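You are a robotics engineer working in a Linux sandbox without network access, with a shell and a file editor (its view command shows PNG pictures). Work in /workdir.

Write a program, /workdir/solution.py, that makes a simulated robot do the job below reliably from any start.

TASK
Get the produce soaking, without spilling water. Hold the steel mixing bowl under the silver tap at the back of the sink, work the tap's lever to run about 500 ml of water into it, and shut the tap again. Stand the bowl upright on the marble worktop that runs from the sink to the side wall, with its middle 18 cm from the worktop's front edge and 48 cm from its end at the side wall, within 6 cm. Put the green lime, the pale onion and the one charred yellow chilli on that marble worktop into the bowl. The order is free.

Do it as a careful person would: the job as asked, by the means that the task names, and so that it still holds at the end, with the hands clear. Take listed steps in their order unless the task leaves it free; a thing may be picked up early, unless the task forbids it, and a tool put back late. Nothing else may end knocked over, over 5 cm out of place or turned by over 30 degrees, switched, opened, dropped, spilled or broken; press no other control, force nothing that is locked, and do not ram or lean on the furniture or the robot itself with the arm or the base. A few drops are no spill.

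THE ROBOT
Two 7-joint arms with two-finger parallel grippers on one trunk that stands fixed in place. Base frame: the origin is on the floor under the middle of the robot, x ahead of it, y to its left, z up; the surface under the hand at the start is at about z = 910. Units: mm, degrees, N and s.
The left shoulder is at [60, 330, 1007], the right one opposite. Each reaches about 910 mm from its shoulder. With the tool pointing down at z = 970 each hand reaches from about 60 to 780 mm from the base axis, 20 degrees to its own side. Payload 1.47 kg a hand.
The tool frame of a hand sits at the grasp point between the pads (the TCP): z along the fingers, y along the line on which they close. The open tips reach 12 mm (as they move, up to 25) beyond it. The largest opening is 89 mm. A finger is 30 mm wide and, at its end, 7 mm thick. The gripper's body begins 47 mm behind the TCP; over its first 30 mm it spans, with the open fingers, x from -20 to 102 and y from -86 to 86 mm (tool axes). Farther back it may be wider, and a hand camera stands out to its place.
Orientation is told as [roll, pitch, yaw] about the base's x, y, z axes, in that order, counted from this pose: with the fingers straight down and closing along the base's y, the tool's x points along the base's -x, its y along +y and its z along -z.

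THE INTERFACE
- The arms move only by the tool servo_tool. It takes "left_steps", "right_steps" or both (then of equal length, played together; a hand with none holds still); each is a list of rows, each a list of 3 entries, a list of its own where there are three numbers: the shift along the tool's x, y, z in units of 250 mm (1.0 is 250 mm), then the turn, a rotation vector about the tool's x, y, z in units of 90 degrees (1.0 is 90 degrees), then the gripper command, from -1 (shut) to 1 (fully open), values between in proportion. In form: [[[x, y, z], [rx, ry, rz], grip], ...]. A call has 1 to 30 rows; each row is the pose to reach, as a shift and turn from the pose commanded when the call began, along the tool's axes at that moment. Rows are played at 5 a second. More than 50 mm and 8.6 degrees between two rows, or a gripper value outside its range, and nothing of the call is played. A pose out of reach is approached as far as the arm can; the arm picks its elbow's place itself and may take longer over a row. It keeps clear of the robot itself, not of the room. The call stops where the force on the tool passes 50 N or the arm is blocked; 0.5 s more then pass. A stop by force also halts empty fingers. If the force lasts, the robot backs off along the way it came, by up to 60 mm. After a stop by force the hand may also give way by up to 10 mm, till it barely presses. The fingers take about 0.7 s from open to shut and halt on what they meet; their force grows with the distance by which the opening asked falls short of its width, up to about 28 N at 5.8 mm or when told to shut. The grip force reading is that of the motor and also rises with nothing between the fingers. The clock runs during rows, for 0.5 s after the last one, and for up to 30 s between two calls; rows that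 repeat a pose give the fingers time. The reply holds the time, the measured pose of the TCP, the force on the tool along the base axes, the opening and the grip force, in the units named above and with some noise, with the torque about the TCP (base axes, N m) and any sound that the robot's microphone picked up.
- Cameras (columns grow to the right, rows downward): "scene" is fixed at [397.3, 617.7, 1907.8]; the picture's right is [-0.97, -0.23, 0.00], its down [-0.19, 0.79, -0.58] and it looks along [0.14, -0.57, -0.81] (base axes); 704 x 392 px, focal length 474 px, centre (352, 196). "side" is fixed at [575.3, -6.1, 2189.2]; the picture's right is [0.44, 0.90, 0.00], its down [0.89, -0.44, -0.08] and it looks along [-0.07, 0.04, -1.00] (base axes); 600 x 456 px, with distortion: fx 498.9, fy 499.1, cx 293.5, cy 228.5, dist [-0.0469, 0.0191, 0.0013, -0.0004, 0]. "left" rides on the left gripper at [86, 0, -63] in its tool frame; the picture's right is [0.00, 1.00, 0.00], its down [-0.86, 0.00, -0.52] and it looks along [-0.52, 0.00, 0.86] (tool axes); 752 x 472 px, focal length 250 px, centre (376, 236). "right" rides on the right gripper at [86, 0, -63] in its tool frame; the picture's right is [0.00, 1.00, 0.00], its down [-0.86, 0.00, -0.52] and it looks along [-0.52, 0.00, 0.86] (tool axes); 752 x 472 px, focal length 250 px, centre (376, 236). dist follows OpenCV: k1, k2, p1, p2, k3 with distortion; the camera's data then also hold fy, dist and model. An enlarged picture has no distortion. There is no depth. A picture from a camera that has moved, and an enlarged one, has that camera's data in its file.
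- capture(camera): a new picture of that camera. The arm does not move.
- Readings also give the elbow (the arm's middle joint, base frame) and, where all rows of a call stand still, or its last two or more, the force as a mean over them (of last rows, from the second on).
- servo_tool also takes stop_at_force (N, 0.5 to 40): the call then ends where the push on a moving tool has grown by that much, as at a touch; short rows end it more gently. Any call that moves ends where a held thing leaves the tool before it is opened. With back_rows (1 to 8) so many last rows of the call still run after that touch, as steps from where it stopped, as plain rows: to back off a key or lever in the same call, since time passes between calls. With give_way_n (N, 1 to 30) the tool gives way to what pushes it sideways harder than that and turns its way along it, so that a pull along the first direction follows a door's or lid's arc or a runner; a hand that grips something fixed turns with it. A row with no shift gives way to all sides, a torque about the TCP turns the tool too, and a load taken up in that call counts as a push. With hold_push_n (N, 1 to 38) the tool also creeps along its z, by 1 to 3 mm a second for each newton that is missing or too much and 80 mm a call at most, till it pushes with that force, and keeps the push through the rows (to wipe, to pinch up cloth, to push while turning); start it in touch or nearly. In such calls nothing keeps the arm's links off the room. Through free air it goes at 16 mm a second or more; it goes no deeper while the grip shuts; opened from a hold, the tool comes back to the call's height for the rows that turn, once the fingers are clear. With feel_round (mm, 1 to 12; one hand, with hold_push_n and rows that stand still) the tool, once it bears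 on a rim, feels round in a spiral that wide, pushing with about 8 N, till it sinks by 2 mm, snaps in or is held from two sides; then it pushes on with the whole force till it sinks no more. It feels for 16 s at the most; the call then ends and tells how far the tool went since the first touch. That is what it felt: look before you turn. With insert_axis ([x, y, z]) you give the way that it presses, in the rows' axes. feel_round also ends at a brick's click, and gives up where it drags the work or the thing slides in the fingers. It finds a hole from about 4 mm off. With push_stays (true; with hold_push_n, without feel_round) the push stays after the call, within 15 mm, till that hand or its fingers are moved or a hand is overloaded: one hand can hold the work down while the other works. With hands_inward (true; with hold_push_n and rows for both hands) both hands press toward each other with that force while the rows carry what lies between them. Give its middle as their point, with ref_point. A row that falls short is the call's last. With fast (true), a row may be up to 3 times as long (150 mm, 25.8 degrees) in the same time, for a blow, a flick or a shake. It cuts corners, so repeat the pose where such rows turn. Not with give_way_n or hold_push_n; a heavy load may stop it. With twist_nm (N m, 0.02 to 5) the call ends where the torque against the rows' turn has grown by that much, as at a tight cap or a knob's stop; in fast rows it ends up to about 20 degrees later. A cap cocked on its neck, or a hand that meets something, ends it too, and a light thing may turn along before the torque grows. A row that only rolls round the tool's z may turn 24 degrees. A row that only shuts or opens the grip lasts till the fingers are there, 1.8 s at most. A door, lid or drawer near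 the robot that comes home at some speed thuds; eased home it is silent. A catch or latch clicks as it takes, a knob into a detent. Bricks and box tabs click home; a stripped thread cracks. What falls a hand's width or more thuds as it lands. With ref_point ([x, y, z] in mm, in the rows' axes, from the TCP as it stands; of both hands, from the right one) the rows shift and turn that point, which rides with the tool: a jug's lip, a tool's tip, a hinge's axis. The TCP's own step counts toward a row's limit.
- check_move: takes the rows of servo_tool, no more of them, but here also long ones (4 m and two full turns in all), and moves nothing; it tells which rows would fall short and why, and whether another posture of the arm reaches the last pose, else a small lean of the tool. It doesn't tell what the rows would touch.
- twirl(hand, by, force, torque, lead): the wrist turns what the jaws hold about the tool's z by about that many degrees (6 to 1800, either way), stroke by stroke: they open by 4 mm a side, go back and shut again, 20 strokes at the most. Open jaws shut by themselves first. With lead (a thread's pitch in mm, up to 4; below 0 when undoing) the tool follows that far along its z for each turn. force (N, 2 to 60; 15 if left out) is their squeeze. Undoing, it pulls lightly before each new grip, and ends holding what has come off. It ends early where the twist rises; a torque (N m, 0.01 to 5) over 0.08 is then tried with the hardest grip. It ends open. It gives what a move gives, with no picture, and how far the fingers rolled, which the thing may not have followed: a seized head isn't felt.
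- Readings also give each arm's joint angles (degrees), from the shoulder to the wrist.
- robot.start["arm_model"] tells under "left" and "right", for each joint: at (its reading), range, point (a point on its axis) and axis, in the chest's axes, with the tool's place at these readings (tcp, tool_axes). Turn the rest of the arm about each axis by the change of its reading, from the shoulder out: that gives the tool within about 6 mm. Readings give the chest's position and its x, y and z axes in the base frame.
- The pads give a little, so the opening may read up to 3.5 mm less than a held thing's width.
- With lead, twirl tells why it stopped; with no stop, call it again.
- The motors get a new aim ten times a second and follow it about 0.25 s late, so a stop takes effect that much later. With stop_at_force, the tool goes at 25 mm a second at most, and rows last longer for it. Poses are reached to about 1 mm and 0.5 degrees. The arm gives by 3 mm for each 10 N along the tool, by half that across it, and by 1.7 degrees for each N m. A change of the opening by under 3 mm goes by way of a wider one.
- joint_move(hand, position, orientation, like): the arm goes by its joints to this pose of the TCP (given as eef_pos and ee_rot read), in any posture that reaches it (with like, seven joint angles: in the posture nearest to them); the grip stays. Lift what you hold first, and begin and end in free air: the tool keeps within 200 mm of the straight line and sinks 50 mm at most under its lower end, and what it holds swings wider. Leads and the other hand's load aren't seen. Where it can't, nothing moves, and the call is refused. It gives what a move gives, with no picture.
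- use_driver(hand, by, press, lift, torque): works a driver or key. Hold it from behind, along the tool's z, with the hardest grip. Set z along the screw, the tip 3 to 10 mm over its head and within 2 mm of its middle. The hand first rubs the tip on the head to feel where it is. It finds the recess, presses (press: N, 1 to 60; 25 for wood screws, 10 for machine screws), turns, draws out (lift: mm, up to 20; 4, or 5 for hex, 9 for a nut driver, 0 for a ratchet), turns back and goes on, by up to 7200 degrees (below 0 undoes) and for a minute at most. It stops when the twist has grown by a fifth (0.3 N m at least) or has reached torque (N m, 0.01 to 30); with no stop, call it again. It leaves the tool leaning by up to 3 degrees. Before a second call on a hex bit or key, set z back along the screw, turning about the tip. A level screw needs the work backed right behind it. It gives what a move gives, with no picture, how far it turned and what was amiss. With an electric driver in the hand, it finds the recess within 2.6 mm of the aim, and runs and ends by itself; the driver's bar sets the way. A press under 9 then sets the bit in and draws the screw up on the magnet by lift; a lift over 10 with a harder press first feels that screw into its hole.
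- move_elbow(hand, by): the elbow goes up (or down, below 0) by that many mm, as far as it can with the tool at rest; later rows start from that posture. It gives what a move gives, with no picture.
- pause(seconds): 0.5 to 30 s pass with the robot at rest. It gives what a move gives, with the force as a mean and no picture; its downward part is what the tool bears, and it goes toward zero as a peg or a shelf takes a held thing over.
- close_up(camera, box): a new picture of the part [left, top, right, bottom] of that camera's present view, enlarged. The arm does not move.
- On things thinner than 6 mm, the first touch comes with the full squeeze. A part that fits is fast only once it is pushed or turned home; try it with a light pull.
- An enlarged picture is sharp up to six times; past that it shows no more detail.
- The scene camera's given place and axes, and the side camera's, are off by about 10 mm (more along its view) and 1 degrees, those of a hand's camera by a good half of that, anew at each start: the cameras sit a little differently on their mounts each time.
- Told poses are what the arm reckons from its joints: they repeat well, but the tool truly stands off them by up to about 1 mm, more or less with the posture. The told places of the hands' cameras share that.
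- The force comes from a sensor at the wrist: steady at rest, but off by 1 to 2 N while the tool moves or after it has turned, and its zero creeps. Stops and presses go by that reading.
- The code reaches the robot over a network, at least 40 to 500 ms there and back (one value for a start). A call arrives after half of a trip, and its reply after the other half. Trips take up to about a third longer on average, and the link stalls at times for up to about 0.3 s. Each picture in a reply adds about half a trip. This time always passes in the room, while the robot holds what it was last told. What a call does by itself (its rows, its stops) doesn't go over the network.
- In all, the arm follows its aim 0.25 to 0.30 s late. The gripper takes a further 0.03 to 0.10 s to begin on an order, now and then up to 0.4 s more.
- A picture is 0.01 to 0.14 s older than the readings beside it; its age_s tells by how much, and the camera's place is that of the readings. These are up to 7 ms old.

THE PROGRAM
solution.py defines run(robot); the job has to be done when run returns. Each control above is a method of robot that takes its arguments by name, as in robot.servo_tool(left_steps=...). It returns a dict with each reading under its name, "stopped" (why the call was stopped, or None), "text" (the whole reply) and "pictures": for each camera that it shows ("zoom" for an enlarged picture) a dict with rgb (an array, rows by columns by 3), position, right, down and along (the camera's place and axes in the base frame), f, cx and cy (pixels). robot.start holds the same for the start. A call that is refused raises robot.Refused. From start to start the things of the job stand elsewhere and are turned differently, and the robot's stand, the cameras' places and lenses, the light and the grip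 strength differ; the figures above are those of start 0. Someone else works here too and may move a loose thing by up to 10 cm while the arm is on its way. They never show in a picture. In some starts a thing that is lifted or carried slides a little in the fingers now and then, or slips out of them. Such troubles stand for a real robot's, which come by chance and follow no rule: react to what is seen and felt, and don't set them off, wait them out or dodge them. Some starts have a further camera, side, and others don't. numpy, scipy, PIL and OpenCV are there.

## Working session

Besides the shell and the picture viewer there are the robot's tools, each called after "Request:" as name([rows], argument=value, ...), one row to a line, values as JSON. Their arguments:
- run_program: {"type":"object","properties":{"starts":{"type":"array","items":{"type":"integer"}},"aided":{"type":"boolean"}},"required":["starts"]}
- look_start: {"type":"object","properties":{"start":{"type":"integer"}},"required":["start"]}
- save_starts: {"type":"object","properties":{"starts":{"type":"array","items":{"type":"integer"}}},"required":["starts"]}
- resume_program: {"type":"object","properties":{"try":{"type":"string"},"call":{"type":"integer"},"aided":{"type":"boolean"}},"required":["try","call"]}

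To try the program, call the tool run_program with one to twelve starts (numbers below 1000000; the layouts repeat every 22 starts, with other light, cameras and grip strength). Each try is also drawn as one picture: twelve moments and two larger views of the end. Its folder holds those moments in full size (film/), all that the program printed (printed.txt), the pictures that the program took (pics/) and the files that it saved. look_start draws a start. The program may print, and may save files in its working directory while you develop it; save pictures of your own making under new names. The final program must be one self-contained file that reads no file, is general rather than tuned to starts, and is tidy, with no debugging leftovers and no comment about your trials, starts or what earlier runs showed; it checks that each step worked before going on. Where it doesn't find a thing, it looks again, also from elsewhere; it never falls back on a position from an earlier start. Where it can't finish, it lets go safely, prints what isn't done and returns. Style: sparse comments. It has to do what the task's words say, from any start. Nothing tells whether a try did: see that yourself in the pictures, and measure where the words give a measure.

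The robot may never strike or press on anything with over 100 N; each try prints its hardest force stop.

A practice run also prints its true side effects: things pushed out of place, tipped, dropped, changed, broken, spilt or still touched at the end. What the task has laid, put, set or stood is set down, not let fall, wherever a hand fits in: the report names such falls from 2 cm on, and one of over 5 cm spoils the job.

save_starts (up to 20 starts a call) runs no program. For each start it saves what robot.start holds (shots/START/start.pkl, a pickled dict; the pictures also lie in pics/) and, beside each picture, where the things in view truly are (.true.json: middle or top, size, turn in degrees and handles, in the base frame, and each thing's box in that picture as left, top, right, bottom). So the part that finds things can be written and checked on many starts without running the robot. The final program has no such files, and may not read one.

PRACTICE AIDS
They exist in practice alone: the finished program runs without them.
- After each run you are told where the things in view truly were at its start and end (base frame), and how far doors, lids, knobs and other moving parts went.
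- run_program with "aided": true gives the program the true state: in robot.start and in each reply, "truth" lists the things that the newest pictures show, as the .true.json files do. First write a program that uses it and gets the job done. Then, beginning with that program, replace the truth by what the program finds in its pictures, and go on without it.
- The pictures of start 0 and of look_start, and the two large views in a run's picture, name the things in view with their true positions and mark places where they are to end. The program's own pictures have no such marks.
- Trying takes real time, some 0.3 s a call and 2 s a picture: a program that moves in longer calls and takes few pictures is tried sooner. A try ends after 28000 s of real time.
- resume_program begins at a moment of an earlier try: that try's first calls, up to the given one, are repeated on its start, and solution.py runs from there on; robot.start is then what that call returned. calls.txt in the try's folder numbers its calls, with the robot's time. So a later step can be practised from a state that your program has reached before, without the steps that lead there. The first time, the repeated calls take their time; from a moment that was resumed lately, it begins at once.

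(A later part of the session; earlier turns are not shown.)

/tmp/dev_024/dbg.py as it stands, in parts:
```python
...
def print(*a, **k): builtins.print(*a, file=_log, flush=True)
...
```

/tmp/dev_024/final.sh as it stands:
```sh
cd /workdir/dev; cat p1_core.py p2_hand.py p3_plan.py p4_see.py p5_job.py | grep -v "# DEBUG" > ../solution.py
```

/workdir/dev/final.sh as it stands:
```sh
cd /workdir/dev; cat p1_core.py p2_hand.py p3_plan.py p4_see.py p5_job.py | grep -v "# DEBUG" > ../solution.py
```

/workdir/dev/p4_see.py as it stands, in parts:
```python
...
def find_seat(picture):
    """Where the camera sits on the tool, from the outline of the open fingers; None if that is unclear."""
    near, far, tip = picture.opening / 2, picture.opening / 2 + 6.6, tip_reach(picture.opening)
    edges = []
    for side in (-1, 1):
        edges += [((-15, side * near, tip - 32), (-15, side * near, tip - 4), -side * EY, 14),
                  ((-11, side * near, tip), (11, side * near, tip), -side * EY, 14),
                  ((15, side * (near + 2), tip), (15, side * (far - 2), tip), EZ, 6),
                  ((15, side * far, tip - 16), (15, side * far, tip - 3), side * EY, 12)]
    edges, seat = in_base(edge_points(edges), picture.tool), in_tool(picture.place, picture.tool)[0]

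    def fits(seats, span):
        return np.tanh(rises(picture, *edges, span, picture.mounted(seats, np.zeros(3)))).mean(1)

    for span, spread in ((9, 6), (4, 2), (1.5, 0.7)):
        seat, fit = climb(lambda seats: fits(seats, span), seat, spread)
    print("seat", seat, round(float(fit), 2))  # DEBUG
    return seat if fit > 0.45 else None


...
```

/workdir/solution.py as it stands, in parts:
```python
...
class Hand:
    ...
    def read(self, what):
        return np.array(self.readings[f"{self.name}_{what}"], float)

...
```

```bash
cd /workdir && sed -n 1080,1500p solution.py
```

```text
def trend(log):
    """Slope and offset of a line through (time, value) pairs, heedless of stray ones."""
    times, values = np.transpose(log)
    return siegelslopes(values, times)


class Job:
    def __init__(self, robot):
        readings = dict(robot.start)
        self.robot = robot
        self.left, self.right = Hand(robot, "left", readings), Hand(robot, "right", readings)
        self.left_eye, self.eye = Eye(robot, self.left), Eye(robot, self.right)
        self.rng = np.random.default_rng(0)
        self.room = None
        self.water = 0.0
        self.tare = BOWL_WEIGHT * ML_PER_N
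        self.tap_open = False
        self.set_down = None
        self.inside = {}
        self.tries = Counter()

    def planner(self, hand):
        return Planner(hand, self.room, (self.left if hand is self.right else self.right).balls())

    def travel(self, hand, q, carried=None):
        carried = hand_balls(hand.opening) if carried is None else carried
        planner = self.planner(hand)
        for attempt in range(5):
            staging = planner.staging(q, carried, self.rng)
            if all(hand.swing(stop) for stop in planner.route(staging, carried, self.rng, direct=attempt == 0)):
                break
        else:
            raise Failed(f"the {hand.name} arm finds no way")
        if staging is not q:
            expect_clear(hand.move(*hand.pose_at(q)))

    def find_room(self):
        """Find the sink unit, and with it how the hands' cameras sit."""
        eyes = [self.left_eye, self.eye]
        for place in (None, (290, 130, 1280), (350, 120, 1250), (260, 150, 1300)):
            if place:
                self.left.move(place, TOOL_DOWN, WIDEST, stop_at_force=6)
                self.right.move(np.multiply(place, (1, -1, 1)), TOOL_DOWN, WIDEST, stop_at_force=6)
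            pictures = [eye.look() for eye in eyes]
            seats = [find_seat(picture) for picture in pictures]
            found = all(seat is not None for seat in seats) and find_corner(pictures, seats)
            if found:
                self.room = Room(found[0])
                for eye, seat, tilt in zip(eyes, seats, found[1]):
                    eye.seat, eye.tilt = seat, tilt
                return
        raise Failed("the sink isn't to be seen")

    def views(self, held=NOTHING):
        carried = with_hand(self.right.opening, held)
        for view in VIEWS:
            q = plan_view(self.planner(self.right), *self.room.corner + view, carried, self.rng)
            if q is not None:
                self.travel(self.right, q, carried)
            yield self.eye.look()

    def survey(self):
        """Find the bowl and the produce, from as many places as it takes."""
        room, bowl, produce = self.room, None, {}
        roll_wanted = room.bowl is None
        for picture in self.views():
            if roll_wanted:
                room.roll = find_roll(picture, room)
                roll_wanted = room.roll is None
            bowl = find_bowl(picture, room) if bowl is None else bowl
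            if bowl is None:
                continue
            room.bowl = bowl
            for piece in find_inside(picture, room):
                self.inside[piece.name] = piece.balls() - [*bowl, 0, 0]
            for name in HALF_SIZES:
                piece = produce.get(name) or find_piece(picture, room, name)
                if piece:
                    produce[name] = piece
                    self.inside.pop(name, None)
            if len(produce) + len(self.inside) == len(HALF_SIZES) and not roll_wanted:
                break
        room.produce = produce
        if bowl is None:
            raise Failed("the bowl isn't to be seen on the worktop")

    def bowl_stayed(self):
        """Check the bowl's place from near by, where little of its rim is in view."""
        seen = find_bowl(self.eye.look(), self.room, least=0.15)
        if seen is None or norm(seen - self.room.bowl) > 15:
            return False
        self.room.bowl = seen
        return True

    def seek_bowl(self, held):
        for picture in self.views(held):
            seen = find_bowl(picture, self.room)
            if seen is not None:
                return seen
        raise Failed("the bowl isn't to be seen on the worktop")

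    def take_bowl(self, before, heading):
        hand = self.right
        hand.grip(RIM_OPENING)
        self.travel(hand, before)
        for _ in range(2):
            if not self.bowl_stayed():
                raise Failed("the bowl isn't where it was")
            middle = at_height(self.room.bowl, RIM)
            pose = held_bowl(middle, heading)
            expect_clear(hand.move(*back_off(pose, 76), speed=100))
        hand.move(*pose, stop_at_force=6)
        if norm(hand.pose[0] - pose[0]) > 6:
            raise Failed("the fingers met the bowl too early")
        if not 4 < hand.grip(0) < 22:
            raise Failed("the bowl's wall isn't between the fingers")
        self.set_down, self.room.bowl = self.stand_bowl, None
        expect_clear(hand.move(*held_bowl(middle + 28 * EZ, heading, CARRY_TILT), speed=40))

    def bowl_load(self):
        if self.right.opening < 4:
            raise Failed("the bowl left the hand")
        return bowl_in_hand(hanging=self.right.opening > 21)

    def bowl_weight(self):
        return BOWL_WEIGHT + self.water / ML_PER_N

    def carry_bowl(self, goal):
        hand = self.right
        for extra in (0, 12, 24):
            path = low_path(self.room, hand.target, goal, self.bowl_load() + [0, 0, 0, extra])
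            for first in range(0, len(path), 6):
                leg = path[first:first + 6]
                if self.planner(hand).along(hand.q, leg, NOTHING)[1] < -4:
                    raise Failed("the arm has no room to carry the bowl on")
                if hand.play(leg, stop_at_force=10):
                    break
            else:
                return
            self.bowl_load()
            hand.shift(10 * unit(hand.read("contact_force") + self.bowl_weight() * EZ), speed=30)
        raise Failed("the bowl is held up on its way")

    def free_spots(self):
        """Places where the bowl stands clear of the produce, the nearest to the goal first."""
        goal = self.room.corner[:2] + GOAL
        spots = goal + np.mgrid[-90:200:6, -250:50:6].reshape(2, -1).T
        cost = norm(spots - goal)
        for name, piece in self.room.produce.items():
            near = bowl_radius(RIM - TOP - 2 * piece.height) + piece.length + (100 if self.tries[name] > 1 else 15)
            cost += 20 * np.maximum(near - norm(spots - piece.centre[:2]), 0)
        for _ in range(10):
            spot = spots[np.argmin(cost)]
            cost[norm(spots - spot) < 28] = np.inf
            yield spot

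    def stand_bowl(self):
        hand = self.right
        spot, heading = plan_set_down(self.planner(hand), self.free_spots(), self.bowl_load())
        self.carry_bowl(held_bowl(at_height(spot, RIM), heading, CARRY_TILT))
        hand.move(*held_bowl(at_height(spot, RIM - 3), heading, 2.0), speed=25, stop_at_force=self.bowl_weight())
        hand.grip(hand.opening + 3, hand.opening + 8, hand.opening + 15, RIM_OPENING)
        self.set_down, self.room.bowl = None, spot
        expect_clear(hand.move(*back_off(hand.target, RIM_BACK_OFF), stop_at_force=6))

    def move_bowl(self):
        self.take_bowl(*plan_take(self.planner(self.right), next(self.free_spots()), self.rng))
        self.stand_bowl()

    def fetch_water(self):
        hub = self.room.corner + LEVER_HUB
        sink_only = Room(self.room.corner)
        at_lever = plan_lever(Planner(self.left, sink_only, None), hub, self.rng)
        left_balls = self.left.kin.balls(at_lever, hand_balls(20)).reshape(-1, 4)
        before, heading, under = plan_fill(self.planner(self.right), left_balls, self.rng)
        self.take_bowl(before, heading)
        self.carry_bowl(under)
        expect_clear(self.right.move(*under, stop_at_force=10))
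        self.left.grip(LEVER_OPENING)
        try:
            self.travel(self.left, at_lever[0])
            self.work_tap(hub)
        finally:
            self.travel(self.left, PARKED)
        self.stand_bowl()

    def see_lever(self, hub):
        hand, (place, axes) = self.left, self.left.target
        for step in ((-15, 0, 15), (0, -15, 20), (0, 0, 0)):
            seen = find_lever(self.left_eye.look(), hub)
            if seen is not None:
                return seen
            expect_clear(hand.move(place + step, axes, speed=60))
        raise Failed("the tap's lever isn't to be seen")

    def work_tap(self, expected):
        axes = self.left.target[1]
        hub = self.see_lever(expected)
        pose = (hub + PIN_HELD_AT * LEVER_WAY - PIN_AHEAD * axes[:, 2], axes)
        try:
            with self.lever_held(pose):
                self.bowl_load()
                self.tare = np.median([self.weigh()[1] for _ in range(3)]) - self.water
                try:
                    self.pour(pose, hub)
                finally:
                    self.shut_tap(pose, hub)
        finally:
            for _ in range(2):
                if not self.tap_open and self.see_lever(hub)[0] > hub[0] - 2.5:
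                    break
                with self.lever_held(pose):
                    self.shut_tap(pose, hub)

    @contextmanager
    def lever_held(self, pose):
        hand = self.left
        expect_clear(hand.move(*back_off(pose, LEVER_BACK_OFF), speed=60))
        before = hand.q
        try:
            expect_clear(hand.move(*pose, stop_at_force=6))
            if not 4 < hand.grip(0) < 20:
                raise Failed("the lever isn't between the fingers")
            yield
        finally:
            hand.grip(LEVER_OPENING)
            if hand.move(*back_off(pose, LEVER_BACK_OFF), speed=60):
                hand.swing(before)

    def weigh(self, seconds=0.5):
        """The time and the load on the right hand, in ml of water."""
        hand = self.right
        hand.readings.update(self.robot.pause(seconds=seconds))
        balance_point = in_tool(-10 * EZ, held_bowl(np.zeros(3), 0.0))[0]
        return hand.readings["time"], hand.weight_at(balance_point) * ML_PER_N

    def pour(self, pose, hub):
        """Open the tap and return when it is time to shut it."""
        self.tap_open = True
        for angle in (14.0, 17.0, 20.0, 23.0):
            expect_clear(self.left.move(*lever_pose(pose, hub, angle), speed=35))
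            log = [self.weigh() for _ in range(4)]
            if trend(log)[0] > 14:
                break
        delay = (log[3][0] - log[0][0]) / 3 - 0.5
        while trend(log[-6:])[0] > 7:
            self.bowl_load()
            flow, offset = trend(log[-12:])
            to_go = (WANTED_ML + self.tare - offset) / flow - self.right.readings["time"] - delay - SHUTTING_TIME
            if to_go < (delay + 0.5) / 2:
                return
            log.append(self.weigh(0.5 if to_go > 2 * delay + 1.3 else max(to_go - delay, 0.5)))
        raise Failed("no water reaches the bowl")

    def shut_tap(self, pose, hub):
        """Push the lever home until the bowl gains no more weight."""
        self.tap_open = True
        for past in (5.5, 8.0, 11.0):
            self.left.move(*lever_pose(pose, hub, -past), speed=38)
            log = [self.weigh() for _ in range(4)]
            self.water = max(np.median(log, 0)[1] - self.tare, 0)
            if trend(log)[0] < 7:
                self.tap_open = False
                break
        self.left.move(*lever_pose(pose, hub, 3.5 - past), speed=30)

    def put_in(self, name):
        piece = self.room.produce.pop(name)
        held = self.pick(piece)
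        if not any(self.lower_into_bowl(piece, held) for _ in range(TRIES)):
            raise Failed(f"the {piece.name} can't be set down in the bowl")

    def pick(self, piece):
        """Take a piece up; returns its balls in the tool's axes."""
        hand = self.right
        hand.grip(wide_enough(piece))
        for _ in range(TRIES):
            above, axes = plan_pick(self.planner(hand), piece, self.rng)
            self.travel(hand, above)
            planned, piece = piece, self.find_again(piece)
            if not piece.differs(planned):
                break
        else:
            raise Failed(f"the {piece.name} doesn't stay in place")
        pose = grasp_pose(piece, axes)
        expect_clear(hand.move(*between(pose, hover_pose(pose), [0.7])[0], speed=100))
        planned, piece = piece, self.find_again(piece)
        if piece.differs(planned):
            raise Failed(f"the {piece.name} was moved")
        pose = grasp_pose(piece, axes)
        hand.move(*pose, stop_at_force=5)
        if norm(hand.pose[0] - pose[0]) > 6:
            raise Failed(f"the fingers met something above the {piece.name}")
        if not 2 * piece.width - 18 < hand.grip(0) < 2 * piece.width + 13:
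            raise Failed(f"the {piece.name} isn't between the fingers")
        held = in_tool(piece.balls(), pose)
        self.set_down = lambda: self.put_back(above, pose, held)
        expect_clear(hand.shift(12 * EZ, speed=50))
        expect_clear(hand.move(*hover_pose(pose), speed=100))
        return held

    def put_back(self, above, pose, held):
        hand = self.right
        if norm(hand.pose[0] - pose[0]) > 100:
            self.travel(hand, above, with_hand(hand.opening, held))
        hand.move(*pose, stop_at_force=4)

    def find_again(self, piece):
        seen = find_piece(self.eye.look(), self.room, piece.name)
        if not seen:
            raise Failed(f"the {piece.name} isn't where it was")
        return seen

    def lower_into_bowl(self, piece, held):
        """Rest the held piece in the bowl; returns whether it got down there."""
        hand, room = self.right, self.room
        inside = np.vstack([NOTHING, *self.inside.values()])
        above, spot, axes = plan_drop(self.planner(hand), piece, held, inside, self.rng)
        self.travel(hand, above, with_hand(hand.opening, held))
        if hand.opening < 4:
            raise Failed(f"the {piece.name} left the hand")
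        if not self.bowl_stayed():
            room.bowl = self.seek_bowl(held)
            return False
        pose = drop_pose(room.bowl, spot, held, axes)
        expect_clear(hand.move(pose[0] + 135 * EZ, axes, speed=100))
        for push in (3, 7, 7):
            if hand.pose[0][2] > pose[0][2] + 8 and hand.opening > 4:
                hand.move(pose[0] - 4 * EZ, stop_at_force=push)
        down = hand.pose[0][2] < pose[0][2] + 35
        if down:
            hand.grip(min(hand.opening + 14, WIDEST))
            self.set_down = None
        expect_clear(hand.move(*over_bowl(pose), speed=80))
        return down

    def let_go(self):
        """Set down what the right hand holds, open it and draw it back."""
        hand = self.right
        hand.target = hand.pose
        if self.set_down and hand.grip(0) > 4:
            try:
                self.set_down()
            except (Failed, self.robot.Refused):
                if self.set_down:
                    hand.shift(-250 * EZ, stop_at_force=4)
        self.set_down = None
        hand.grip(min(hand.opening + 20, WIDEST))
        if hand.pose[0][2] < RIM + 40:
            hand.move(*hover_pose(hand.target), stop_at_force=8)

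    def off_goal(self):
        return self.room.bowl is None or norm(self.room.bowl - self.room.corner[:2] - GOAL) > 52

    def next_step(self):
        """The name and action of what is to be done next; None if nothing more can be done."""
        room, tries = self.room, self.tries
        steps = [("water", self.fetch_water)] if self.water < 0.87 * WANTED_ML else []
        reach = {name: norm(piece.centre - self.right.kin.shoulder) for name, piece in room.produce.items()}
        names = sorted(reach, key=lambda name: (tries[name], reach[name]))
        misplaced = norm(room.bowl - next(self.free_spots())) > 38
        if misplaced and all(tries[name] > 1 + tries["make room"] for name in names):
            steps.append(("make room" if names else "place", self.move_bowl))
        steps += [(name, partial(self.put_in, name)) for name in names]
        return next((step for step in steps if tries[step[0]] < TRIES), None)

    def work(self):
        self.find_room()
        self.travel(self.left, PARKED)
        while self.tries["look"] < TRIES:
            name = "look"
            try:
                self.survey()
                step = self.next_step()
                if not step:
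                    return
                name, action = step
                action()
            except (Failed, self.robot.Refused) as trouble:
                print(f"Setback: {trouble}")
                self.let_go()
            self.tries[name] += 1

    def left_to_do(self):
        items = [f"the {name} isn't seen in the bowl" for name in HALF_SIZES if name not in self.inside]
        if abs(self.water - WANTED_ML) > 0.15 * WANTED_ML:
            items.append(f"the bowl holds about {self.water:.0f} ml of water")
        if self.tap_open:
            items.append("the tap may still run")
        if self.room is None or self.off_goal():
            items.append("the bowl isn't in its place")
        return items


def run(robot):
    job = Job(robot)
    try:
        job.work()
    except (Failed, robot.Refused) as trouble:
        print(f"Giving up: {trouble}")
    for item in job.left_to_do():
        print(f"Not done: {item}")
```

```bash
cd /workdir && sed -i 's/return seat if fit > 0.45 else None/return seat if fit > 0.4 else None/' dev/p4_see.py && bash dev/final.sh && python3 -m py_compile solution.py && (python3 -m pyflakes solution.py 2>/dev/null; true) && grep -n -i "debug\|open(\|truth\|imwrite\|\.save\|print(" solution.py; python3 - <<'E'
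import ast,re,collections
src=open('/workdir/solution.py').read()
t=ast.parse(src)
names=set()
for n in ast.walk(t):
    if isinstance(n,(ast.FunctionDef,ast.ClassDef)): names.add(n.name)
for n in t.body:
    if isinstance(n,ast.Assign):
        for x in ast.walk(n.targets[0]):
            if isinstance(x,ast.Name): names.add(x.id)
    if isinstance(n,(ast.Import,ast.ImportFrom)):
        for a in n.names: names.add(a.asname or a.name)
w=collections.Counter(re.findall(r'\w+',src))
print('unused:',[n for n in names if w[n]<2])
for f in ast.walk(t):
    if isinstance(f,ast.FunctionDef):
        loads={x.id for x in ast.walk(f) if isinstance(x,ast.Name) and isinstance(x.ctx,ast.Load)}
        stores={x.id for x in ast.walk(f) if isinstance(x,ast.Name) and isinstance(x.ctx,ast.Store)}|{a.arg for a in f.args.args}
        u=[s for s in stores-loads if s not in('_','self')]
        if u: print(f.name,u)
print(max(map(len,src.splitlines())), len(src.splitlines()))
E
md5sum solution.py
```

```text
1461:                print(f"Setback: {trouble}")
1481:        print(f"Giving up: {trouble}")
1483:        print(f"Not done: {item}")
unused: []
131 1483
3c8af1bc8ce7d39d6743bc00f38202e5  solution.py
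```

Request:
run_program(starts=[154845,244489,627658,538872,216276,85841,607587,426145,204684,654455,895591])

```text
start 154845: the program ran to its end; ended at 288 s after 129 calls; force stops 0; side effects: none; picture: runs/032_start154845/film.png
truly, at the start (base frame, mm): steel mixing bowl middle [731.0, -92.0, 972.0], turned -5.0 degrees; sink unit worktop top [685.0, -220.0, 910.0], turned -90.0 degrees; roasted chilli middle [692.0, -291.0, 920.0], turned 111.0 degrees; lime middle [486.0, -279.0, 934.0]; onion middle [579.0, -356.0, 949.0], turned 100.0 degrees
truly, at the end (base frame, mm): steel mixing bowl middle [549.0, -40.0, 972.0], turned 15.0 degrees; sink unit worktop top [685.0, -220.0, 910.0], turned -90.0 degrees; lime middle [525.0, -6.0, 939.0]; onion middle [527.0, -77.0, 958.0], turned 118.0 degrees; sponge middle [580.0, 700.0, 926.0]
truly, parts that move: tap spout turns from 0 (shut) to 60 (open) degrees: 0 at the start, 0 to 0 on the way, 0 at the end; tap lever turns from 0 (shut) to 40 (open) degrees: 0 at the start, 0 to 15.3 on the way, -0 at the end; sink unit cupboard door turns from 0 (shut) to 94 (open) degrees: 0 at the start, 0 to 0 on the way, 0 at the end
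Setback: the bowl isn't where it was

start 244489: the program ran to its end; ended at 259 s after 127 calls; force stops 0; side effects: none; picture: runs/032_start244489/film.png
truly, at the start (base frame, mm): steel mixing bowl middle [541.0, -80.0, 972.0], turned -90.0 degrees; sink unit worktop top [635.0, -270.0, 910.0], turned -90.0 degrees; roasted chilli middle [458.0, -486.0, 920.0], turned -62.0 degrees; lime middle [785.0, -230.0, 934.0]; onion middle [589.0, -437.0, 949.0], turned -118.0 degrees
truly, at the end (base frame, mm): steel mixing bowl middle [500.0, -89.0, 972.0], turned -93.0 degrees; sink unit worktop top [635.0, -270.0, 910.0], turned -90.0 degrees; roasted chilli middle [461.0, -69.0, 924.0], turned -109.0 degrees; lime middle [526.0, -57.0, 938.0]; onion middle [514.0, -124.0, 956.0], turned -31.0 degrees; sponge middle [530.0, 650.0, 926.0]; tap spout middle [797.0, 318.0, 1182.0], turned to 0.0 degrees (shut 0.0, open 60.0)
truly, parts that move: tap spout turns from 0 (shut) to 60 (open) degrees: 0 at the start, 0 to 0 on the way, 0 at the end; tap lever turns from 0 (shut) to 40 (open) degrees: 0 at the start, 0 to 14.2 on the way, -0 at the end

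start 627658: the program ran to its end; ended at 295 s after 121 calls; force stops 0; side effects: none; picture: runs/032_start627658/film.png
truly, at the start (base frame, mm): steel mixing bowl middle [483.0, -56.0, 972.0], turned 180.0 degrees; sink unit worktop top [685.0, -270.0, 910.0], turned -90.0 degrees; roasted chilli middle [498.0, -477.0, 920.0], turned 30.0 degrees; lime middle [573.0, -340.0, 934.0]; onion middle [829.0, -119.0, 949.0], turned 142.0 degrees
truly, at the end (base frame, mm): steel mixing bowl middle [554.0, -93.0, 972.0], turned -152.0 degrees; sink unit worktop top [685.0, -270.0, 910.0], turned -90.0 degrees; roasted chilli middle [520.0, -78.0, 925.0], turned 43.0 degrees; lime middle [546.0, -127.0, 938.0]; onion middle [591.0, -80.0, 955.0], turned -29.0 degrees; sponge middle [580.0, 650.0, 926.0]
truly, parts that move: tap spout turns from 0 (shut) to 60 (open) degrees: 0 at the start, 0 to 0 on the way, 0 at the end; tap lever turns from 0 (shut) to 40 (open) degrees: 0 at the start, 0 to 15 on the way, -0 at the end

start 538872: the program ran to its end; ended at 260 s after 130 calls; force stops 0; side effects: none; picture: runs/032_start538872/film.png
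truly, at the start (base frame, mm): steel mixing bowl middle [473.0, -79.0, 972.0], turned -4.0 degrees; sink unit worktop top [635.0, -270.0, 910.0], turned -90.0 degrees; roasted chilli middle [421.0, -403.0, 920.0], turned 12.0 degrees; lime middle [746.0, -192.0, 934.0]; onion middle [717.0, -373.0, 949.0], turned -144.0 degrees
truly, at the end (base frame, mm): steel mixing bowl middle [510.0, -99.0, 972.0], turned 21.0 degrees; sink unit worktop top [635.0, -270.0, 910.0], turned -90.0 degrees; roasted chilli middle [550.0, -123.0, 925.0], turned 70.0 degrees; lime middle [462.0, -105.0, 941.0]; onion middle [528.0, -91.0, 940.0], turned 23.0 degrees; sponge middle [530.0, 650.0, 926.0]; tap spout middle [797.0, 318.0, 1182.0], turned to 0.0 degrees (shut 0.0, open 60.0)
truly, parts that move: tap spout turns from 0 (shut) to 60 (open) degrees: 0 at the start, 0 to 0 on the way, 0 at the end; tap lever turns from 0 (shut) to 40 (open) degrees: 0 at the start, 0 to 14.5 on the way, -0 at the end; sink unit cupboard door turns from 0 (shut) to 94 (open) degrees: 0 at the start, 0 to 0 on the way, 0 at the end

start 216276: the program ran to its end; ended at 255 s after 131 calls; force stops 0; side effects: none; picture: runs/032_start216276/film.png
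truly, at the start (base frame, mm): steel mixing bowl middle [488.0, -30.0, 972.0], turned -178.0 degrees; sink unit worktop top [635.0, -219.0, 910.0], turned -90.0 degrees; roasted chilli middle [455.0, -276.0, 920.0], turned -44.0 degrees; lime middle [430.0, -411.0, 934.0]; onion middle [556.0, -382.0, 949.0], turned -3.0 degrees
truly, at the end (base frame, mm): steel mixing bowl middle [510.0, -44.0, 972.0], turned -162.0 degrees; sink unit worktop top [635.0, -219.0, 910.0], turned -90.0 degrees; lime middle [467.0, -26.0, 940.0]; onion middle [507.0, -83.0, 956.0], turned 103.0 degrees; sponge middle [530.0, 700.0, 926.0]; tap spout middle [797.0, 368.0, 1182.0], turned to 0.0 degrees (shut 0.0, open 60.0)
truly, parts that move: tap spout turns from 0 (shut) to 60 (open) degrees: 0 at the start, 0 to 0 on the way, 0 at the end; tap lever turns from 0 (shut) to 40 (open) degrees: 0 at the start, 0 to 14.7 on the way, -0 at the end

start 85841: the program ran to its end; ended at 258 s after 139 calls; force stops 0; side effects: none; picture: runs/032_start85841/film.png
truly, at the start (base frame, mm): steel mixing bowl middle [594.0, -80.0, 972.0], turned -90.0 degrees; sink unit worktop top [685.0, -270.0, 910.0], turned -90.0 degrees; roasted chilli middle [421.0, -476.0, 920.0], turned -76.0 degrees; lime middle [487.0, -273.0, 934.0]; onion middle [552.0, -369.0, 949.0], turned 51.0 degrees
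truly, at the end (base frame, mm): steel mixing bowl middle [551.0, -91.0, 972.0], turned -94.0 degrees; sink unit worktop top [685.0, -270.0, 910.0], turned -90.0 degrees; roasted chilli middle [548.0, -134.0, 926.0], turned -15.0 degrees; lime middle [525.0, -57.0, 938.0]; onion middle [582.0, -68.0, 955.0], turned 92.0 degrees
truly, parts that move: tap lever turns from 0 (shut) to 40 (open) degrees: 0 at the start, 0 to 15 on the way, -0 at the end; tap spout turns from 0 (shut) to 60 (open) degrees: 0 at the start, 0 to 0 on the way, 0 at the end; sink unit cupboard door turns from 0 (shut) to 94 (open) degrees: 0 at the start, 0 to 0 on the way, 0 at the end

start 607587: the program ran to its end; ended at 262 s after 123 calls; force stops 0; side effects: none; picture: runs/032_start607587/film.png
truly, at the start (base frame, mm): steel mixing bowl middle [646.0, -214.0, 972.0], turned -92.0 degrees; sink unit worktop top [685.0, -320.0, 910.0], turned -90.0 degrees; roasted chilli middle [545.0, -472.0, 920.0], turned -15.0 degrees; lime middle [723.0, -519.0, 934.0]; onion middle [934.0, -278.0, 949.0], turned 49.0 degrees
truly, at the end (base frame, mm): steel mixing bowl middle [558.0, -147.0, 972.0], turned -59.0 degrees; sink unit worktop top [685.0, -320.0, 910.0], turned -90.0 degrees; roasted chilli middle [520.0, -173.0, 926.0], turned 112.0 degrees; lime middle [542.0, -103.0, 941.0]; onion middle [598.0, -158.0, 956.0], turned -139.0 degrees
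truly, parts that move: tap lever turns from 0 (shut) to 40 (open) degrees: 0 at the start, 0 to 15.1 on the way, 0 at the end; tap spout turns from 0 (shut) to 60 (open) degrees: 0 at the start, 0 to 0 on the way, -0 at the end

start 426145: the program ran to its end; ended at 275 s after 122 calls; force stops 0; side effects: none; picture: runs/032_start426145/film.png
truly, at the start (base frame, mm): steel mixing bowl middle [499.0, -125.0, 972.0], turned -99.0 degrees; sink unit worktop top [635.0, -320.0, 910.0], turned -90.0 degrees; roasted chilli middle [470.0, -509.0, 920.0], turned -58.0 degrees; lime middle [748.0, -337.0, 934.0]; onion middle [839.0, -293.0, 949.0], turned -15.0 degrees
truly, at the end (base frame, mm): steel mixing bowl middle [509.0, -145.0, 972.0], turned -79.0 degrees; sink unit worktop top [635.0, -320.0, 910.0], turned -90.0 degrees; roasted chilli middle [468.0, -149.0, 924.0], turned -80.0 degrees; lime middle [528.0, -182.0, 938.0]; onion middle [526.0, -110.0, 955.0], turned 51.0 degrees; sponge middle [530.0, 600.0, 926.0]
truly, parts that move: tap spout turns from 0 (shut) to 60 (open) degrees: 0 at the start, 0 to 0 on the way, 0 at the end; tap lever turns from 0 (shut) to 40 (open) degrees: 0 at the start, 0 to 15.5 on the way, -0 at the end

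start 204684: the program ran to its end; ended at 273 s after 123 calls; force stops 0; side effects: none; picture: runs/032_start204684/film.png
truly, at the start (base frame, mm): steel mixing bowl middle [644.0, -125.0, 972.0], turned 0.0 degrees; sink unit worktop top [635.0, -319.0, 910.0], turned -90.0 degrees; roasted chilli middle [374.0, -372.0, 920.0], turned 50.0 degrees; lime middle [548.0, -389.0, 934.0]; onion middle [704.0, -480.0, 949.0], turned 173.0 degrees
truly, at the end (base frame, mm): steel mixing bowl middle [503.0, -144.0, 972.0], turned -1.0 degrees; sink unit worktop top [635.0, -319.0, 910.0], turned -90.0 degrees; roasted chilli middle [527.0, -107.0, 924.0], turned -40.0 degrees; lime middle [511.0, -187.0, 939.0]; onion middle [474.0, -126.0, 955.0], turned -166.0 degrees; sponge middle [530.0, 600.0, 926.0]
truly, parts that move: tap lever turns from 0 (shut) to 40 (open) degrees: 0 at the start, 0 to 14.8 on the way, -0 at the end; tap spout turns from 0 (shut) to 60 (open) degrees: 0 at the start, 0 to 0 on the way, 0 at the end; sink unit cupboard door turns from 0 (shut) to 94 (open) degrees: 0 at the start, 0 to 0 on the way, 0 at the end

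start 654455: the program ran to its end; ended at 292 s after 129 calls; force stops 0; side effects: none; picture: runs/032_start654455/film.png
truly, at the start (base frame, mm): steel mixing bowl middle [469.0, 3.0, 972.0], turned 1.0 degrees; sink unit worktop top [585.0, -220.0, 910.0], turned -90.0 degrees; roasted chilli middle [333.0, -396.0, 920.0], turned 73.0 degrees; lime middle [481.0, -343.0, 934.0]; onion middle [604.0, -321.0, 949.0], turned -112.0 degrees
truly, at the end (base frame, mm): steel mixing bowl middle [451.0, -45.0, 972.0], turned 15.0 degrees; sink unit worktop top [585.0, -220.0, 910.0], turned -90.0 degrees; roasted chilli middle [446.0, -84.0, 926.0], turned -160.0 degrees; lime middle [421.0, -20.0, 938.0]; onion middle [484.0, -22.0, 957.0], turned -74.0 degrees; tap spout middle [747.0, 368.0, 1182.0], turned to 0.0 degrees (shut 0.0, open 60.0); sponge middle [480.0, 700.0, 926.0]
truly, parts that move: tap spout turns from 0 (shut) to 60 (open) degrees: 0 at the start, 0 to 0 on the way, 0 at the end; tap lever turns from 0 (shut) to 40 (open) degrees: 0 at the start, 0 to 15.2 on the way, -0 at the end; sink unit cupboard door turns from 0 (shut) to 94 (open) degrees: 0 at the start, 0 to 0 on the way, 0 at the end

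start 895591: the program ran to its end; ended at 258 s after 134 calls; force stops 0; side effects: none; picture: runs/032_start895591/film.png
truly, at the start (base frame, mm): steel mixing bowl middle [408.0, -103.0, 972.0], turned 25.0 degrees; sink unit worktop top [535.0, -270.0, 910.0], turned -90.0 degrees; roasted chilli middle [361.0, -387.0, 920.0], turned 59.0 degrees; lime middle [248.0, -390.0, 934.0]; onion middle [652.0, -241.0, 949.0], turned -20.0 degrees
truly, at the end (base frame, mm): steel mixing bowl middle [401.0, -87.0, 972.0], turned -34.0 degrees; sink unit worktop top [535.0, -270.0, 910.0], turned -90.0 degrees; roasted chilli middle [436.0, -52.0, 931.0], turned 102.0 degrees; lime middle [426.0, -120.0, 938.0]; onion middle [400.0, -73.0, 946.0], turned -104.0 degrees; sponge middle [430.0, 650.0, 926.0]; tap spout middle [697.0, 318.0, 1182.0], turned to 0.0 degrees (shut 0.0, open 60.0); dish soap block middle [600.0, 655.0, 928.0], turned -90.0 degrees; soap dish middle [600.0, 655.0, 918.0], turned -90.0 degrees
truly, parts that move: tap spout turns from 0 (shut) to 60 (open) degrees: 0 at the start, 0 to 0 on the way, 0 at the end; kitchen scale tare button slides from 0 (shut) to 2 (open) mm: -0 at the start, -0 to -0 on the way, -0 at the end; tap lever turns from 0 (shut) to 40 (open) degrees: 0 at the start, 0 to 13.2 on the way, -0 at the end; sink unit cupboard door turns from 0 (shut) to 94 (open) degrees: 0 at the start, 0 to 0 on the way, 0 at the end
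```

Request:
run_program(starts=[245168,753986,655012,704912,459154,691776,396209,420691,678855,583276,212339])

```text
start 245168: the program ran to its end; ended at 257 s after 123 calls; force stops 0; side effects: none; picture: runs/033_start245168/film.png
truly, at the start (base frame, mm): steel mixing bowl middle [541.0, -62.0, 972.0], turned 8.0 degrees; sink unit worktop top [585.0, -270.0, 910.0], turned -90.0 degrees; roasted chilli middle [355.0, -305.0, 920.0], turned 103.0 degrees; lime middle [686.0, -413.0, 934.0]; onion middle [708.0, -298.0, 949.0], turned 102.0 degrees
truly, at the end (base frame, mm): steel mixing bowl middle [462.0, -92.0, 972.0], turned 35.0 degrees; sink unit worktop top [585.0, -270.0, 910.0], turned -90.0 degrees; roasted chilli middle [420.0, -74.0, 924.0], turned -104.0 degrees; lime middle [502.0, -68.0, 940.0]; onion middle [458.0, -127.0, 953.0], turned 156.0 degrees; tap spout middle [747.0, 318.0, 1182.0], turned to 0.0 degrees (shut 0.0, open 60.0); dish soap block middle [650.0, 655.0, 928.0], turned -90.0 degrees; soap dish middle [650.0, 655.0, 918.0], turned -90.0 degrees
truly, parts that move: tap spout turns from 0 (shut) to 60 (open) degrees: 0 at the start, 0 to 0 on the way, 0 at the end; tap lever turns from 0 (shut) to 40 (open) degrees: 0 at the start, 0 to 13.9 on the way, -0 at the end; sink unit cupboard door turns from 0 (shut) to 94 (open) degrees: 0 at the start, 0 to 0 on the way, 0 at the end

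start 753986: the program ran to its end; ended at 273 s after 127 calls; force stops 0; side effects: none; picture: runs/033_start753986/film.png
truly, at the start (base frame, mm): steel mixing bowl middle [592.0, -130.0, 972.0], turned -90.0 degrees; sink unit worktop top [685.0, -320.0, 910.0], turned -90.0 degrees; roasted chilli middle [461.0, -337.0, 920.0], turned -17.0 degrees; lime middle [821.0, -212.0, 934.0]; onion middle [793.0, -332.0, 949.0], turned 94.0 degrees
truly, at the end (base frame, mm): steel mixing bowl middle [557.0, -145.0, 972.0], turned -73.0 degrees; sink unit worktop top [685.0, -320.0, 910.0], turned -90.0 degrees; roasted chilli middle [566.0, -186.0, 924.0], turned 31.0 degrees; lime middle [598.0, -124.0, 940.0]; onion middle [520.0, -130.0, 955.0], turned 113.0 degrees; sponge middle [580.0, 600.0, 926.0]
truly, parts that move: tap lever turns from 0 (shut) to 40 (open) degrees: 0 at the start, 0 to 14.2 on the way, -0 at the end; tap spout turns from 0 (shut) to 60 (open) degrees: 0 at the start, 0 to 0 on the way, 0 at the end; sink unit cupboard door turns from 0 (shut) to 94 (open) degrees: 0 at the start, 0 to 0 on the way, 0 at the end

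start 655012: the program ran to its end; ended at 250 s after 129 calls; force stops 0; side effects: none; picture: runs/033_start655012/film.png
truly, at the start (base frame, mm): steel mixing bowl middle [474.0, -80.0, 972.0], turned -90.0 degrees; sink unit worktop top [635.0, -270.0, 910.0], turned -90.0 degrees; roasted chilli middle [542.0, -433.0, 920.0], turned 45.0 degrees; lime middle [431.0, -433.0, 934.0]; onion middle [643.0, -391.0, 949.0], turned -12.0 degrees
truly, at the end (base frame, mm): steel mixing bowl middle [502.0, -92.0, 972.0], turned -97.0 degrees; sink unit worktop top [635.0, -270.0, 910.0], turned -90.0 degrees; roasted chilli middle [537.0, -100.0, 926.0], turned 127.0 degrees; lime middle [467.0, -65.0, 939.0]; onion middle [490.0, -111.0, 952.0], turned -8.0 degrees; sponge middle [530.0, 650.0, 926.0]; tap spout middle [797.0, 318.0, 1182.0], turned to 0.0 degrees (shut 0.0, open 60.0)
truly, parts that move: tap spout turns from 0 (shut) to 60 (open) degrees: 0 at the start, 0 to 0 on the way, 0 at the end; tap lever turns from 0 (shut) to 40 (open) degrees: 0 at the start, 0 to 14.5 on the way, -0 at the end

start 704912: the program ran to its end; ended at 274 s after 124 calls; force stops 0; side effects: none; picture: runs/033_start704912/film.png
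truly, at the start (base frame, mm): steel mixing bowl middle [443.0, -113.0, 972.0], turned -71.0 degrees; sink unit worktop top [635.0, -270.0, 910.0], turned -90.0 degrees; roasted chilli middle [520.0, -510.0, 920.0], turned -61.0 degrees; lime middle [713.0, -385.0, 934.0]; onion middle [655.0, -495.0, 949.0], turned 61.0 degrees
truly, at the end (base frame, mm): steel mixing bowl middle [511.0, -92.0, 972.0], turned -50.0 degrees; sink unit worktop top [635.0, -270.0, 910.0], turned -90.0 degrees; roasted chilli middle [481.0, -119.0, 925.0], turned -55.0 degrees; lime middle [499.0, -54.0, 938.0]; onion middle [528.0, -125.0, 955.0], turned 113.0 degrees; sponge middle [530.0, 650.0, 926.0]; tap spout middle [797.0, 318.0, 1182.0], turned to 0.0 degrees (shut 0.0, open 60.0)
truly, parts that move: tap spout turns from 0 (shut) to 60 (open) degrees: 0 at the start, 0 to 0 on the way, 0 at the end; tap lever turns from 0 (shut) to 40 (open) degrees: 0 at the start, 0 to 14.6 on the way, -0 at the end

start 459154: the program ran to its end; ended at 247 s after 125 calls; force stops 0; side effects: none; picture: runs/033_start459154/film.png
truly, at the start (base frame, mm): steel mixing bowl middle [566.0, -94.0, 972.0], turned -93.0 degrees; sink unit worktop top [635.0, -270.0, 910.0], turned -90.0 degrees; roasted chilli middle [409.0, -383.0, 920.0], turned 166.0 degrees; lime middle [639.0, -435.0, 934.0]; onion middle [624.0, -530.0, 949.0], turned -99.0 degrees
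truly, at the end (base frame, mm): steel mixing bowl middle [499.0, -95.0, 972.0], turned -93.0 degrees; sink unit worktop top [635.0, -270.0, 910.0], turned -90.0 degrees; roasted chilli middle [475.0, -124.0, 924.0], turned 144.0 degrees; lime middle [487.0, -53.0, 939.0]; onion middle [529.0, -102.0, 953.0], turned -15.0 degrees; sponge middle [530.0, 650.0, 926.0]; tap spout middle [797.0, 318.0, 1182.0], turned to 0.0 degrees (shut 0.0, open 60.0)
truly, parts that move: tap spout turns from 0 (shut) to 60 (open) degrees: 0 at the start, 0 to 0 on the way, 0 at the end; tap lever turns from 0 (shut) to 40 (open) degrees: 0 at the start, 0 to 15.1 on the way, -0 at the end

start 691776: the program ran to its end; ended at 264 s after 135 calls; force stops 0; side effects: none; picture: runs/033_start691776/film.png
truly, at the start (base frame, mm): steel mixing bowl middle [696.0, -155.0, 972.0], turned -13.0 degrees; sink unit worktop top [635.0, -320.0, 910.0], turned -90.0 degrees; roasted chilli middle [366.0, -554.0, 920.0], turned 135.0 degrees; lime middle [447.0, -361.0, 934.0]; onion middle [646.0, -461.0, 949.0], turned 125.0 degrees
truly, at the end (base frame, mm): steel mixing bowl middle [511.0, -146.0, 972.0], turned -15.0 degrees; sink unit worktop top [635.0, -320.0, 910.0], turned -90.0 degrees; roasted chilli middle [556.0, -146.0, 926.0], turned -81.0 degrees; lime middle [497.0, -103.0, 940.0]; onion middle [489.0, -176.0, 955.0], turned -162.0 degrees; sponge middle [530.0, 600.0, 926.0]
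truly, parts that move: tap spout turns from 0 (shut) to 60 (open) degrees: 0 at the start, 0 to 0 on the way, 0 at the end; tap lever turns from 0 (shut) to 40 (open) degrees: 0 at the start, 0 to 15 on the way, 0 at the end

start 396209: the program ran to its end; ended at 296 s after 155 calls; force stops 0; side effects: none; picture: runs/033_start396209/film.png
truly, at the start (base frame, mm): steel mixing bowl middle [531.0, -80.0, 972.0], turned -90.0 degrees; sink unit worktop top [635.0, -270.0, 910.0], turned -90.0 degrees; roasted chilli middle [354.0, -338.0, 920.0], turned 100.0 degrees; lime middle [568.0, -327.0, 934.0]; onion middle [797.0, -150.0, 949.0], turned 135.0 degrees
truly, at the end (base frame, mm): steel mixing bowl middle [504.0, -94.0, 972.0], turned -85.0 degrees; sink unit worktop top [635.0, -270.0, 910.0], turned -90.0 degrees; roasted chilli middle [460.0, -106.0, 925.0], turned 97.0 degrees; lime middle [508.0, -51.0, 939.0]; onion middle [495.0, -106.0, 945.0], turned -129.0 degrees; sponge middle [530.0, 650.0, 926.0]; tap spout middle [797.0, 318.0, 1182.0], turned to 0.0 degrees (shut 0.0, open 60.0)
truly, parts that move: tap spout turns from 0 (shut) to 60 (open) degrees: 0 at the start, 0 to 0 on the way, 0 at the end; tap lever turns from 0 (shut) to 40 (open) degrees: 0 at the start, 0 to 14.7 on the way, -0 at the end; sink unit cupboard door turns from 0 (shut) to 94 (open) degrees: 0 at the start, 0 to 0 on the way, 0 at the end
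Setback: the bowl isn't where it was

start 420691: the program ran to its end; ended at 261 s after 122 calls; force stops 0; side effects: none; picture: runs/033_start420691/film.png
truly, at the start (base frame, mm): steel mixing bowl middle [531.0, -212.0, 972.0], turned -10.0 degrees; roasted chilli middle [486.0, -532.0, 920.0], turned 79.0 degrees; lime middle [642.0, -534.0, 934.0]; onion middle [847.0, -400.0, 949.0], turned -64.0 degrees
truly, at the end (base frame, mm): steel mixing bowl middle [505.0, -145.0, 972.0], turned -7.0 degrees; sink unit worktop top [635.0, -320.0, 910.0], turned -90.0 degrees; roasted chilli middle [490.0, -185.0, 924.0], turned -5.0 degrees; lime middle [474.0, -111.0, 940.0]; onion middle [540.0, -140.0, 954.0], turned -31.0 degrees
truly, parts that move: tap spout turns from 0 (shut) to 60 (open) degrees: 0 at the start, 0 to 0 on the way, 0 at the end; tap lever turns from 0 (shut) to 40 (open) degrees: 0 at the start, 0 to 15 on the way, -0 at the end

start 678855: the program ran to its end; ended at 292 s after 123 calls; force stops 0; side effects: none; picture: runs/033_start678855/film.png
truly, at the start (base frame, mm): steel mixing bowl middle [573.0, -246.0, 972.0], turned -92.0 degrees; sink unit worktop top [685.0, -320.0, 910.0], turned -90.0 degrees; roasted chilli middle [534.0, -562.0, 920.0], turned 76.0 degrees; lime middle [699.0, -491.0, 934.0]; onion middle [886.0, -274.0, 949.0], turned 88.0 degrees
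truly, at the end (base frame, mm): steel mixing bowl middle [553.0, -143.0, 972.0], turned -54.0 degrees; sink unit worktop top [685.0, -320.0, 910.0], turned -90.0 degrees; roasted chilli middle [517.0, -166.0, 924.0], turned 115.0 degrees; lime middle [537.0, -101.0, 939.0]; onion middle [593.0, -153.0, 956.0], turned -111.0 degrees; sponge middle [580.0, 600.0, 926.0]
truly, parts that move: tap lever turns from 0 (shut) to 40 (open) degrees: 0 at the start, 0 to 14.4 on the way, -0 at the end; tap spout turns from 0 (shut) to 60 (open) degrees: 0 at the start, 0 to 0 on the way, 0 at the end

start 583276: the program ran to its end; ended at 250 s after 127 calls; force stops 0; side effects: none; picture: runs/033_start583276/film.png
truly, at the start (base frame, mm): steel mixing bowl middle [527.0, -28.0, 972.0], turned 170.0 degrees; sink unit worktop top [635.0, -220.0, 910.0], turned -90.0 degrees; roasted chilli middle [362.0, -353.0, 920.0], turned -28.0 degrees; lime middle [500.0, -388.0, 934.0]; onion middle [843.0, -226.0, 949.0], turned -177.0 degrees
truly, at the end (base frame, mm): steel mixing bowl middle [508.0, -48.0, 972.0], turned 171.0 degrees; sink unit worktop top [635.0, -220.0, 910.0], turned -90.0 degrees; roasted chilli middle [478.0, -72.0, 924.0], turned -30.0 degrees; lime middle [543.0, -60.0, 938.0]; onion middle [495.0, -9.0, 956.0], turned 102.0 degrees; sponge middle [530.0, 700.0, 926.0]; tap spout middle [797.0, 368.0, 1182.0], turned to 0.0 degrees (shut 0.0, open 60.0)
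truly, parts that move: tap spout turns from 0 (shut) to 60 (open) degrees: 0 at the start, 0 to 0 on the way, 0 at the end; tap lever turns from 0 (shut) to 40 (open) degrees: 0 at the start, 0 to 14.9 on the way, -0 at the end

start 212339: the program ran to its end; ended at 235 s after 124 calls; force stops 0; side effects: none; picture: runs/033_start212339/film.png
truly, at the start (base frame, mm): steel mixing bowl middle [586.0, -80.0, 972.0], turned -90.0 degrees; sink unit worktop top [685.0, -270.0, 910.0], turned -90.0 degrees; roasted chilli middle [477.0, -372.0, 920.0], turned 87.0 degrees; lime middle [671.0, -466.0, 934.0]; onion middle [779.0, -274.0, 949.0], turned 155.0 degrees
truly, at the end (base frame, mm): steel mixing bowl middle [556.0, -94.0, 972.0], turned -56.0 degrees; sink unit worktop top [685.0, -270.0, 910.0], turned -90.0 degrees; roasted chilli middle [601.0, -76.0, 927.0], turned 107.0 degrees; lime middle [555.0, -132.0, 938.0]; onion middle [549.0, -70.0, 952.0], turned 99.0 degrees; sponge middle [580.0, 650.0, 926.0]
truly, parts that move: tap lever turns from 0 (shut) to 40 (open) degrees: 0 at the start, 0 to 15.3 on the way, -0 at the end; tap spout turns from 0 (shut) to 60 (open) degrees: 0 at the start, 0 to 0 on the way, 0 at the end
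```

```bash
cd /workdir && cat tmp/last.py; echo ----; cat tmp/ring.py; ls runs/032_start154845 runs/032_start154845/pics | head -60; cat runs/032_*/printed.txt
```

```text
import cv2,glob,numpy as np,sys,json,re
ims=[]
for d in sorted(sum([glob.glob(f'runs/{r}*') for r in sys.argv[1:]],[])):
    f=sorted(glob.glob(d+'/pics/*_right.png'))[-1]
    im=cv2.imread(f); j=json.load(open(f[:-4]+'.json'))
    im=cv2.resize(im[60:360,130:430],(420,420),interpolation=cv2.INTER_CUBIC)
    cv2.putText(im,d[5:],(5,20),0,0.6,(0,255,255),2); ims.append(im)
while len(ims)%4 and len(ims)>4: ims.append(ims[0]*0)
cv2.imwrite('tmp/last.png',np.vstack([np.hstack(ims[i:i+4]) for i in range(0,len(ims),4)]))
----
import sys
exec(open('/workdir/tmp/w.py').read().split("if __name__")[0])
def ringfit(p,b):
    r_,g_,b_=np.moveaxis(np.log(cv2.GaussianBlur(p.rgb,(0,0),0.7)+6),2,0)
    ch=((g_+b_)/2-r_).astype(np.float32)
    R=ring(90)
    def sc(G):
        r=G[:,2]; z=RIM-137*np.sqrt(1-np.clip(r/121,0,.99)**2)
        c=np.column_stack([G[:,0],G[:,1],z])[:,None]
        v=lambda k:np.nan_to_num(sample(ch,p.project(c+R*(r+k)[:,None,None])))
        return np.tanh(15*(v(-1.0)-v(3.5))).mean(1)+0.5*np.tanh(15*(v(-1)-v(-5))).mean(1)
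    g=np.mgrid[-6:7:1.5,-6:7:1.5,74:96:1.0].reshape(3,-1).T+[*b,0]
    best=g[np.argmax(sc(g))]
    return climb(sc,best,[1,1,.7])
def rimfit(p,b):
    R=ring(180)
    def sc(G):
        c=np.column_stack([G[:,0],G[:,1],0*G[:,0]+RIM-1.7])[:,None]
        return np.abs(np.tanh(6*rises(p,c+R*(G[:,2]-.1)[:,None,None],c+R*(G[:,2]+.1)[:,None,None],1))).mean(1)
    return climb(sc,[*b,129.3],[1.5,1.5,1])
out=[]
for d in sorted(sum([glob.glob(f'/workdir/runs/{r}*') for r in sys.argv[1:]],[])):
    L=open(d+'/log.txt').read()
    if 'WATER' not in L: continue
    k=int(re.findall(r' #(\d+)',L[:L.rindex('WATER')])[-1]); W=float(re.findall(r'WATER (\S+)',L)[-1]); seat,tilt,c=calib(d)
    rs=[]
    for f,t in [x for x in runfiles(d) if int(x[1][-8:-5])>k and 'right' in x[0]]:
        p=runpic(f,t); p.place,p.axes=p.mounted(seat,tilt)
        if p.place[2]<1350 or p.place[0]>c[0]+200: continue
        with contextlib.redirect_stdout(io.StringIO()): b=find_bowl(p,Room(c))
        if b is None: continue
        (x,y,r),s=ringfit(p,b); rs.append((round(r,1),round(float(s),2)))
    ev=[]
    for l in L[:L.index('WATER')].split('\n'):
        m=re.match(r' #\d+ (\w+) (\w) t([\d.]+) .* F \[(.*?)\] T \[(.*?)\] o (\S+)',l)
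        if m and m[1]=='pause': ev.append((np.array(eval(m[4])),np.array(eval(m[5])),float(m[6])))
    tj=json.load(open([x[1] for x in runfiles(d) if 'left' in x[0] and int(x[1][-8:-5])>k][0]))
    ax=Rotation.from_euler('xyz',tj['right_ee_rot'],degrees=True).as_matrix()@TOOL_DOWN
    Ts=lambda e:e[1]*1000+np.cross(148*ax[:,2],e[0])
    pl,a0=held_bowl(np.zeros(3),0.0,6.0); mid=ax@(a0.T@(held_bowl(np.zeros(3),0.0)[0]*-1-10*EZ))+148*ax[:,2]
    arm=np.cross(mid,-EZ)
    WT=((Ts(ev[-1])+Ts(ev[-2]))/2-Ts(ev[0]))@arm/(arm@arm)*102
    WF=-((ev[-1][0][2]+ev[-2][0][2])/2-ev[0][0][2])*102
    print(d[14:],round(W),'F',round(WF),'T',round(WT),'dryT',round(Ts(ev[0])@arm/(arm@arm)*102),'arm',round(norm(arm)),'open',ev[0][2],ev[-1][2],[r[0] for r in rs]); out.append((WF,(rs[0][0]+rs[-1][0]-6)/2,W))
o=np.array(out); print(np.corrcoef(o.T).round(2).tolist(),o.std(0),o.mean(0))
for i in (0,2):
    k=np.polyfit(o[:,i]-500,o[:,1],1); print(1/k[0],k[1],np.std(o[:,1]-np.polyval(k,o[:,i]-500))/k[0])
runs/032_start154845:
calls.txt
film
film.png
pics
printed.txt
solution.py

runs/032_start154845/pics:
000_left.json
000_left.png
000_right.json
000_right.png
000_scene.json
000_scene.png
000_side.json
000_side.png
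001_left.json
001_left.png
002_right.json
002_right.png
010_right.json
010_right.png
013_right.json
013_right.png
017_right.json
017_right.png
024_right.json
024_right.png
028_right.json
028_right.png
030_right.json
030_right.png
048_left.json
048_left.png
078_left.json
078_left.png
096_right.json
096_right.png
099_right.json
099_right.png
102_right.json
102_right.png
110_right.json
110_right.png
118_right.json
118_right.png
122_right.json
122_right.png
124_right.json
124_right.png
132_right.json
132_right.png
140_right.json
140_right.png
144_right.json
144_right.png
146_right.json
146_right.png
154_right.json
Setback: the bowl isn't where it was
```

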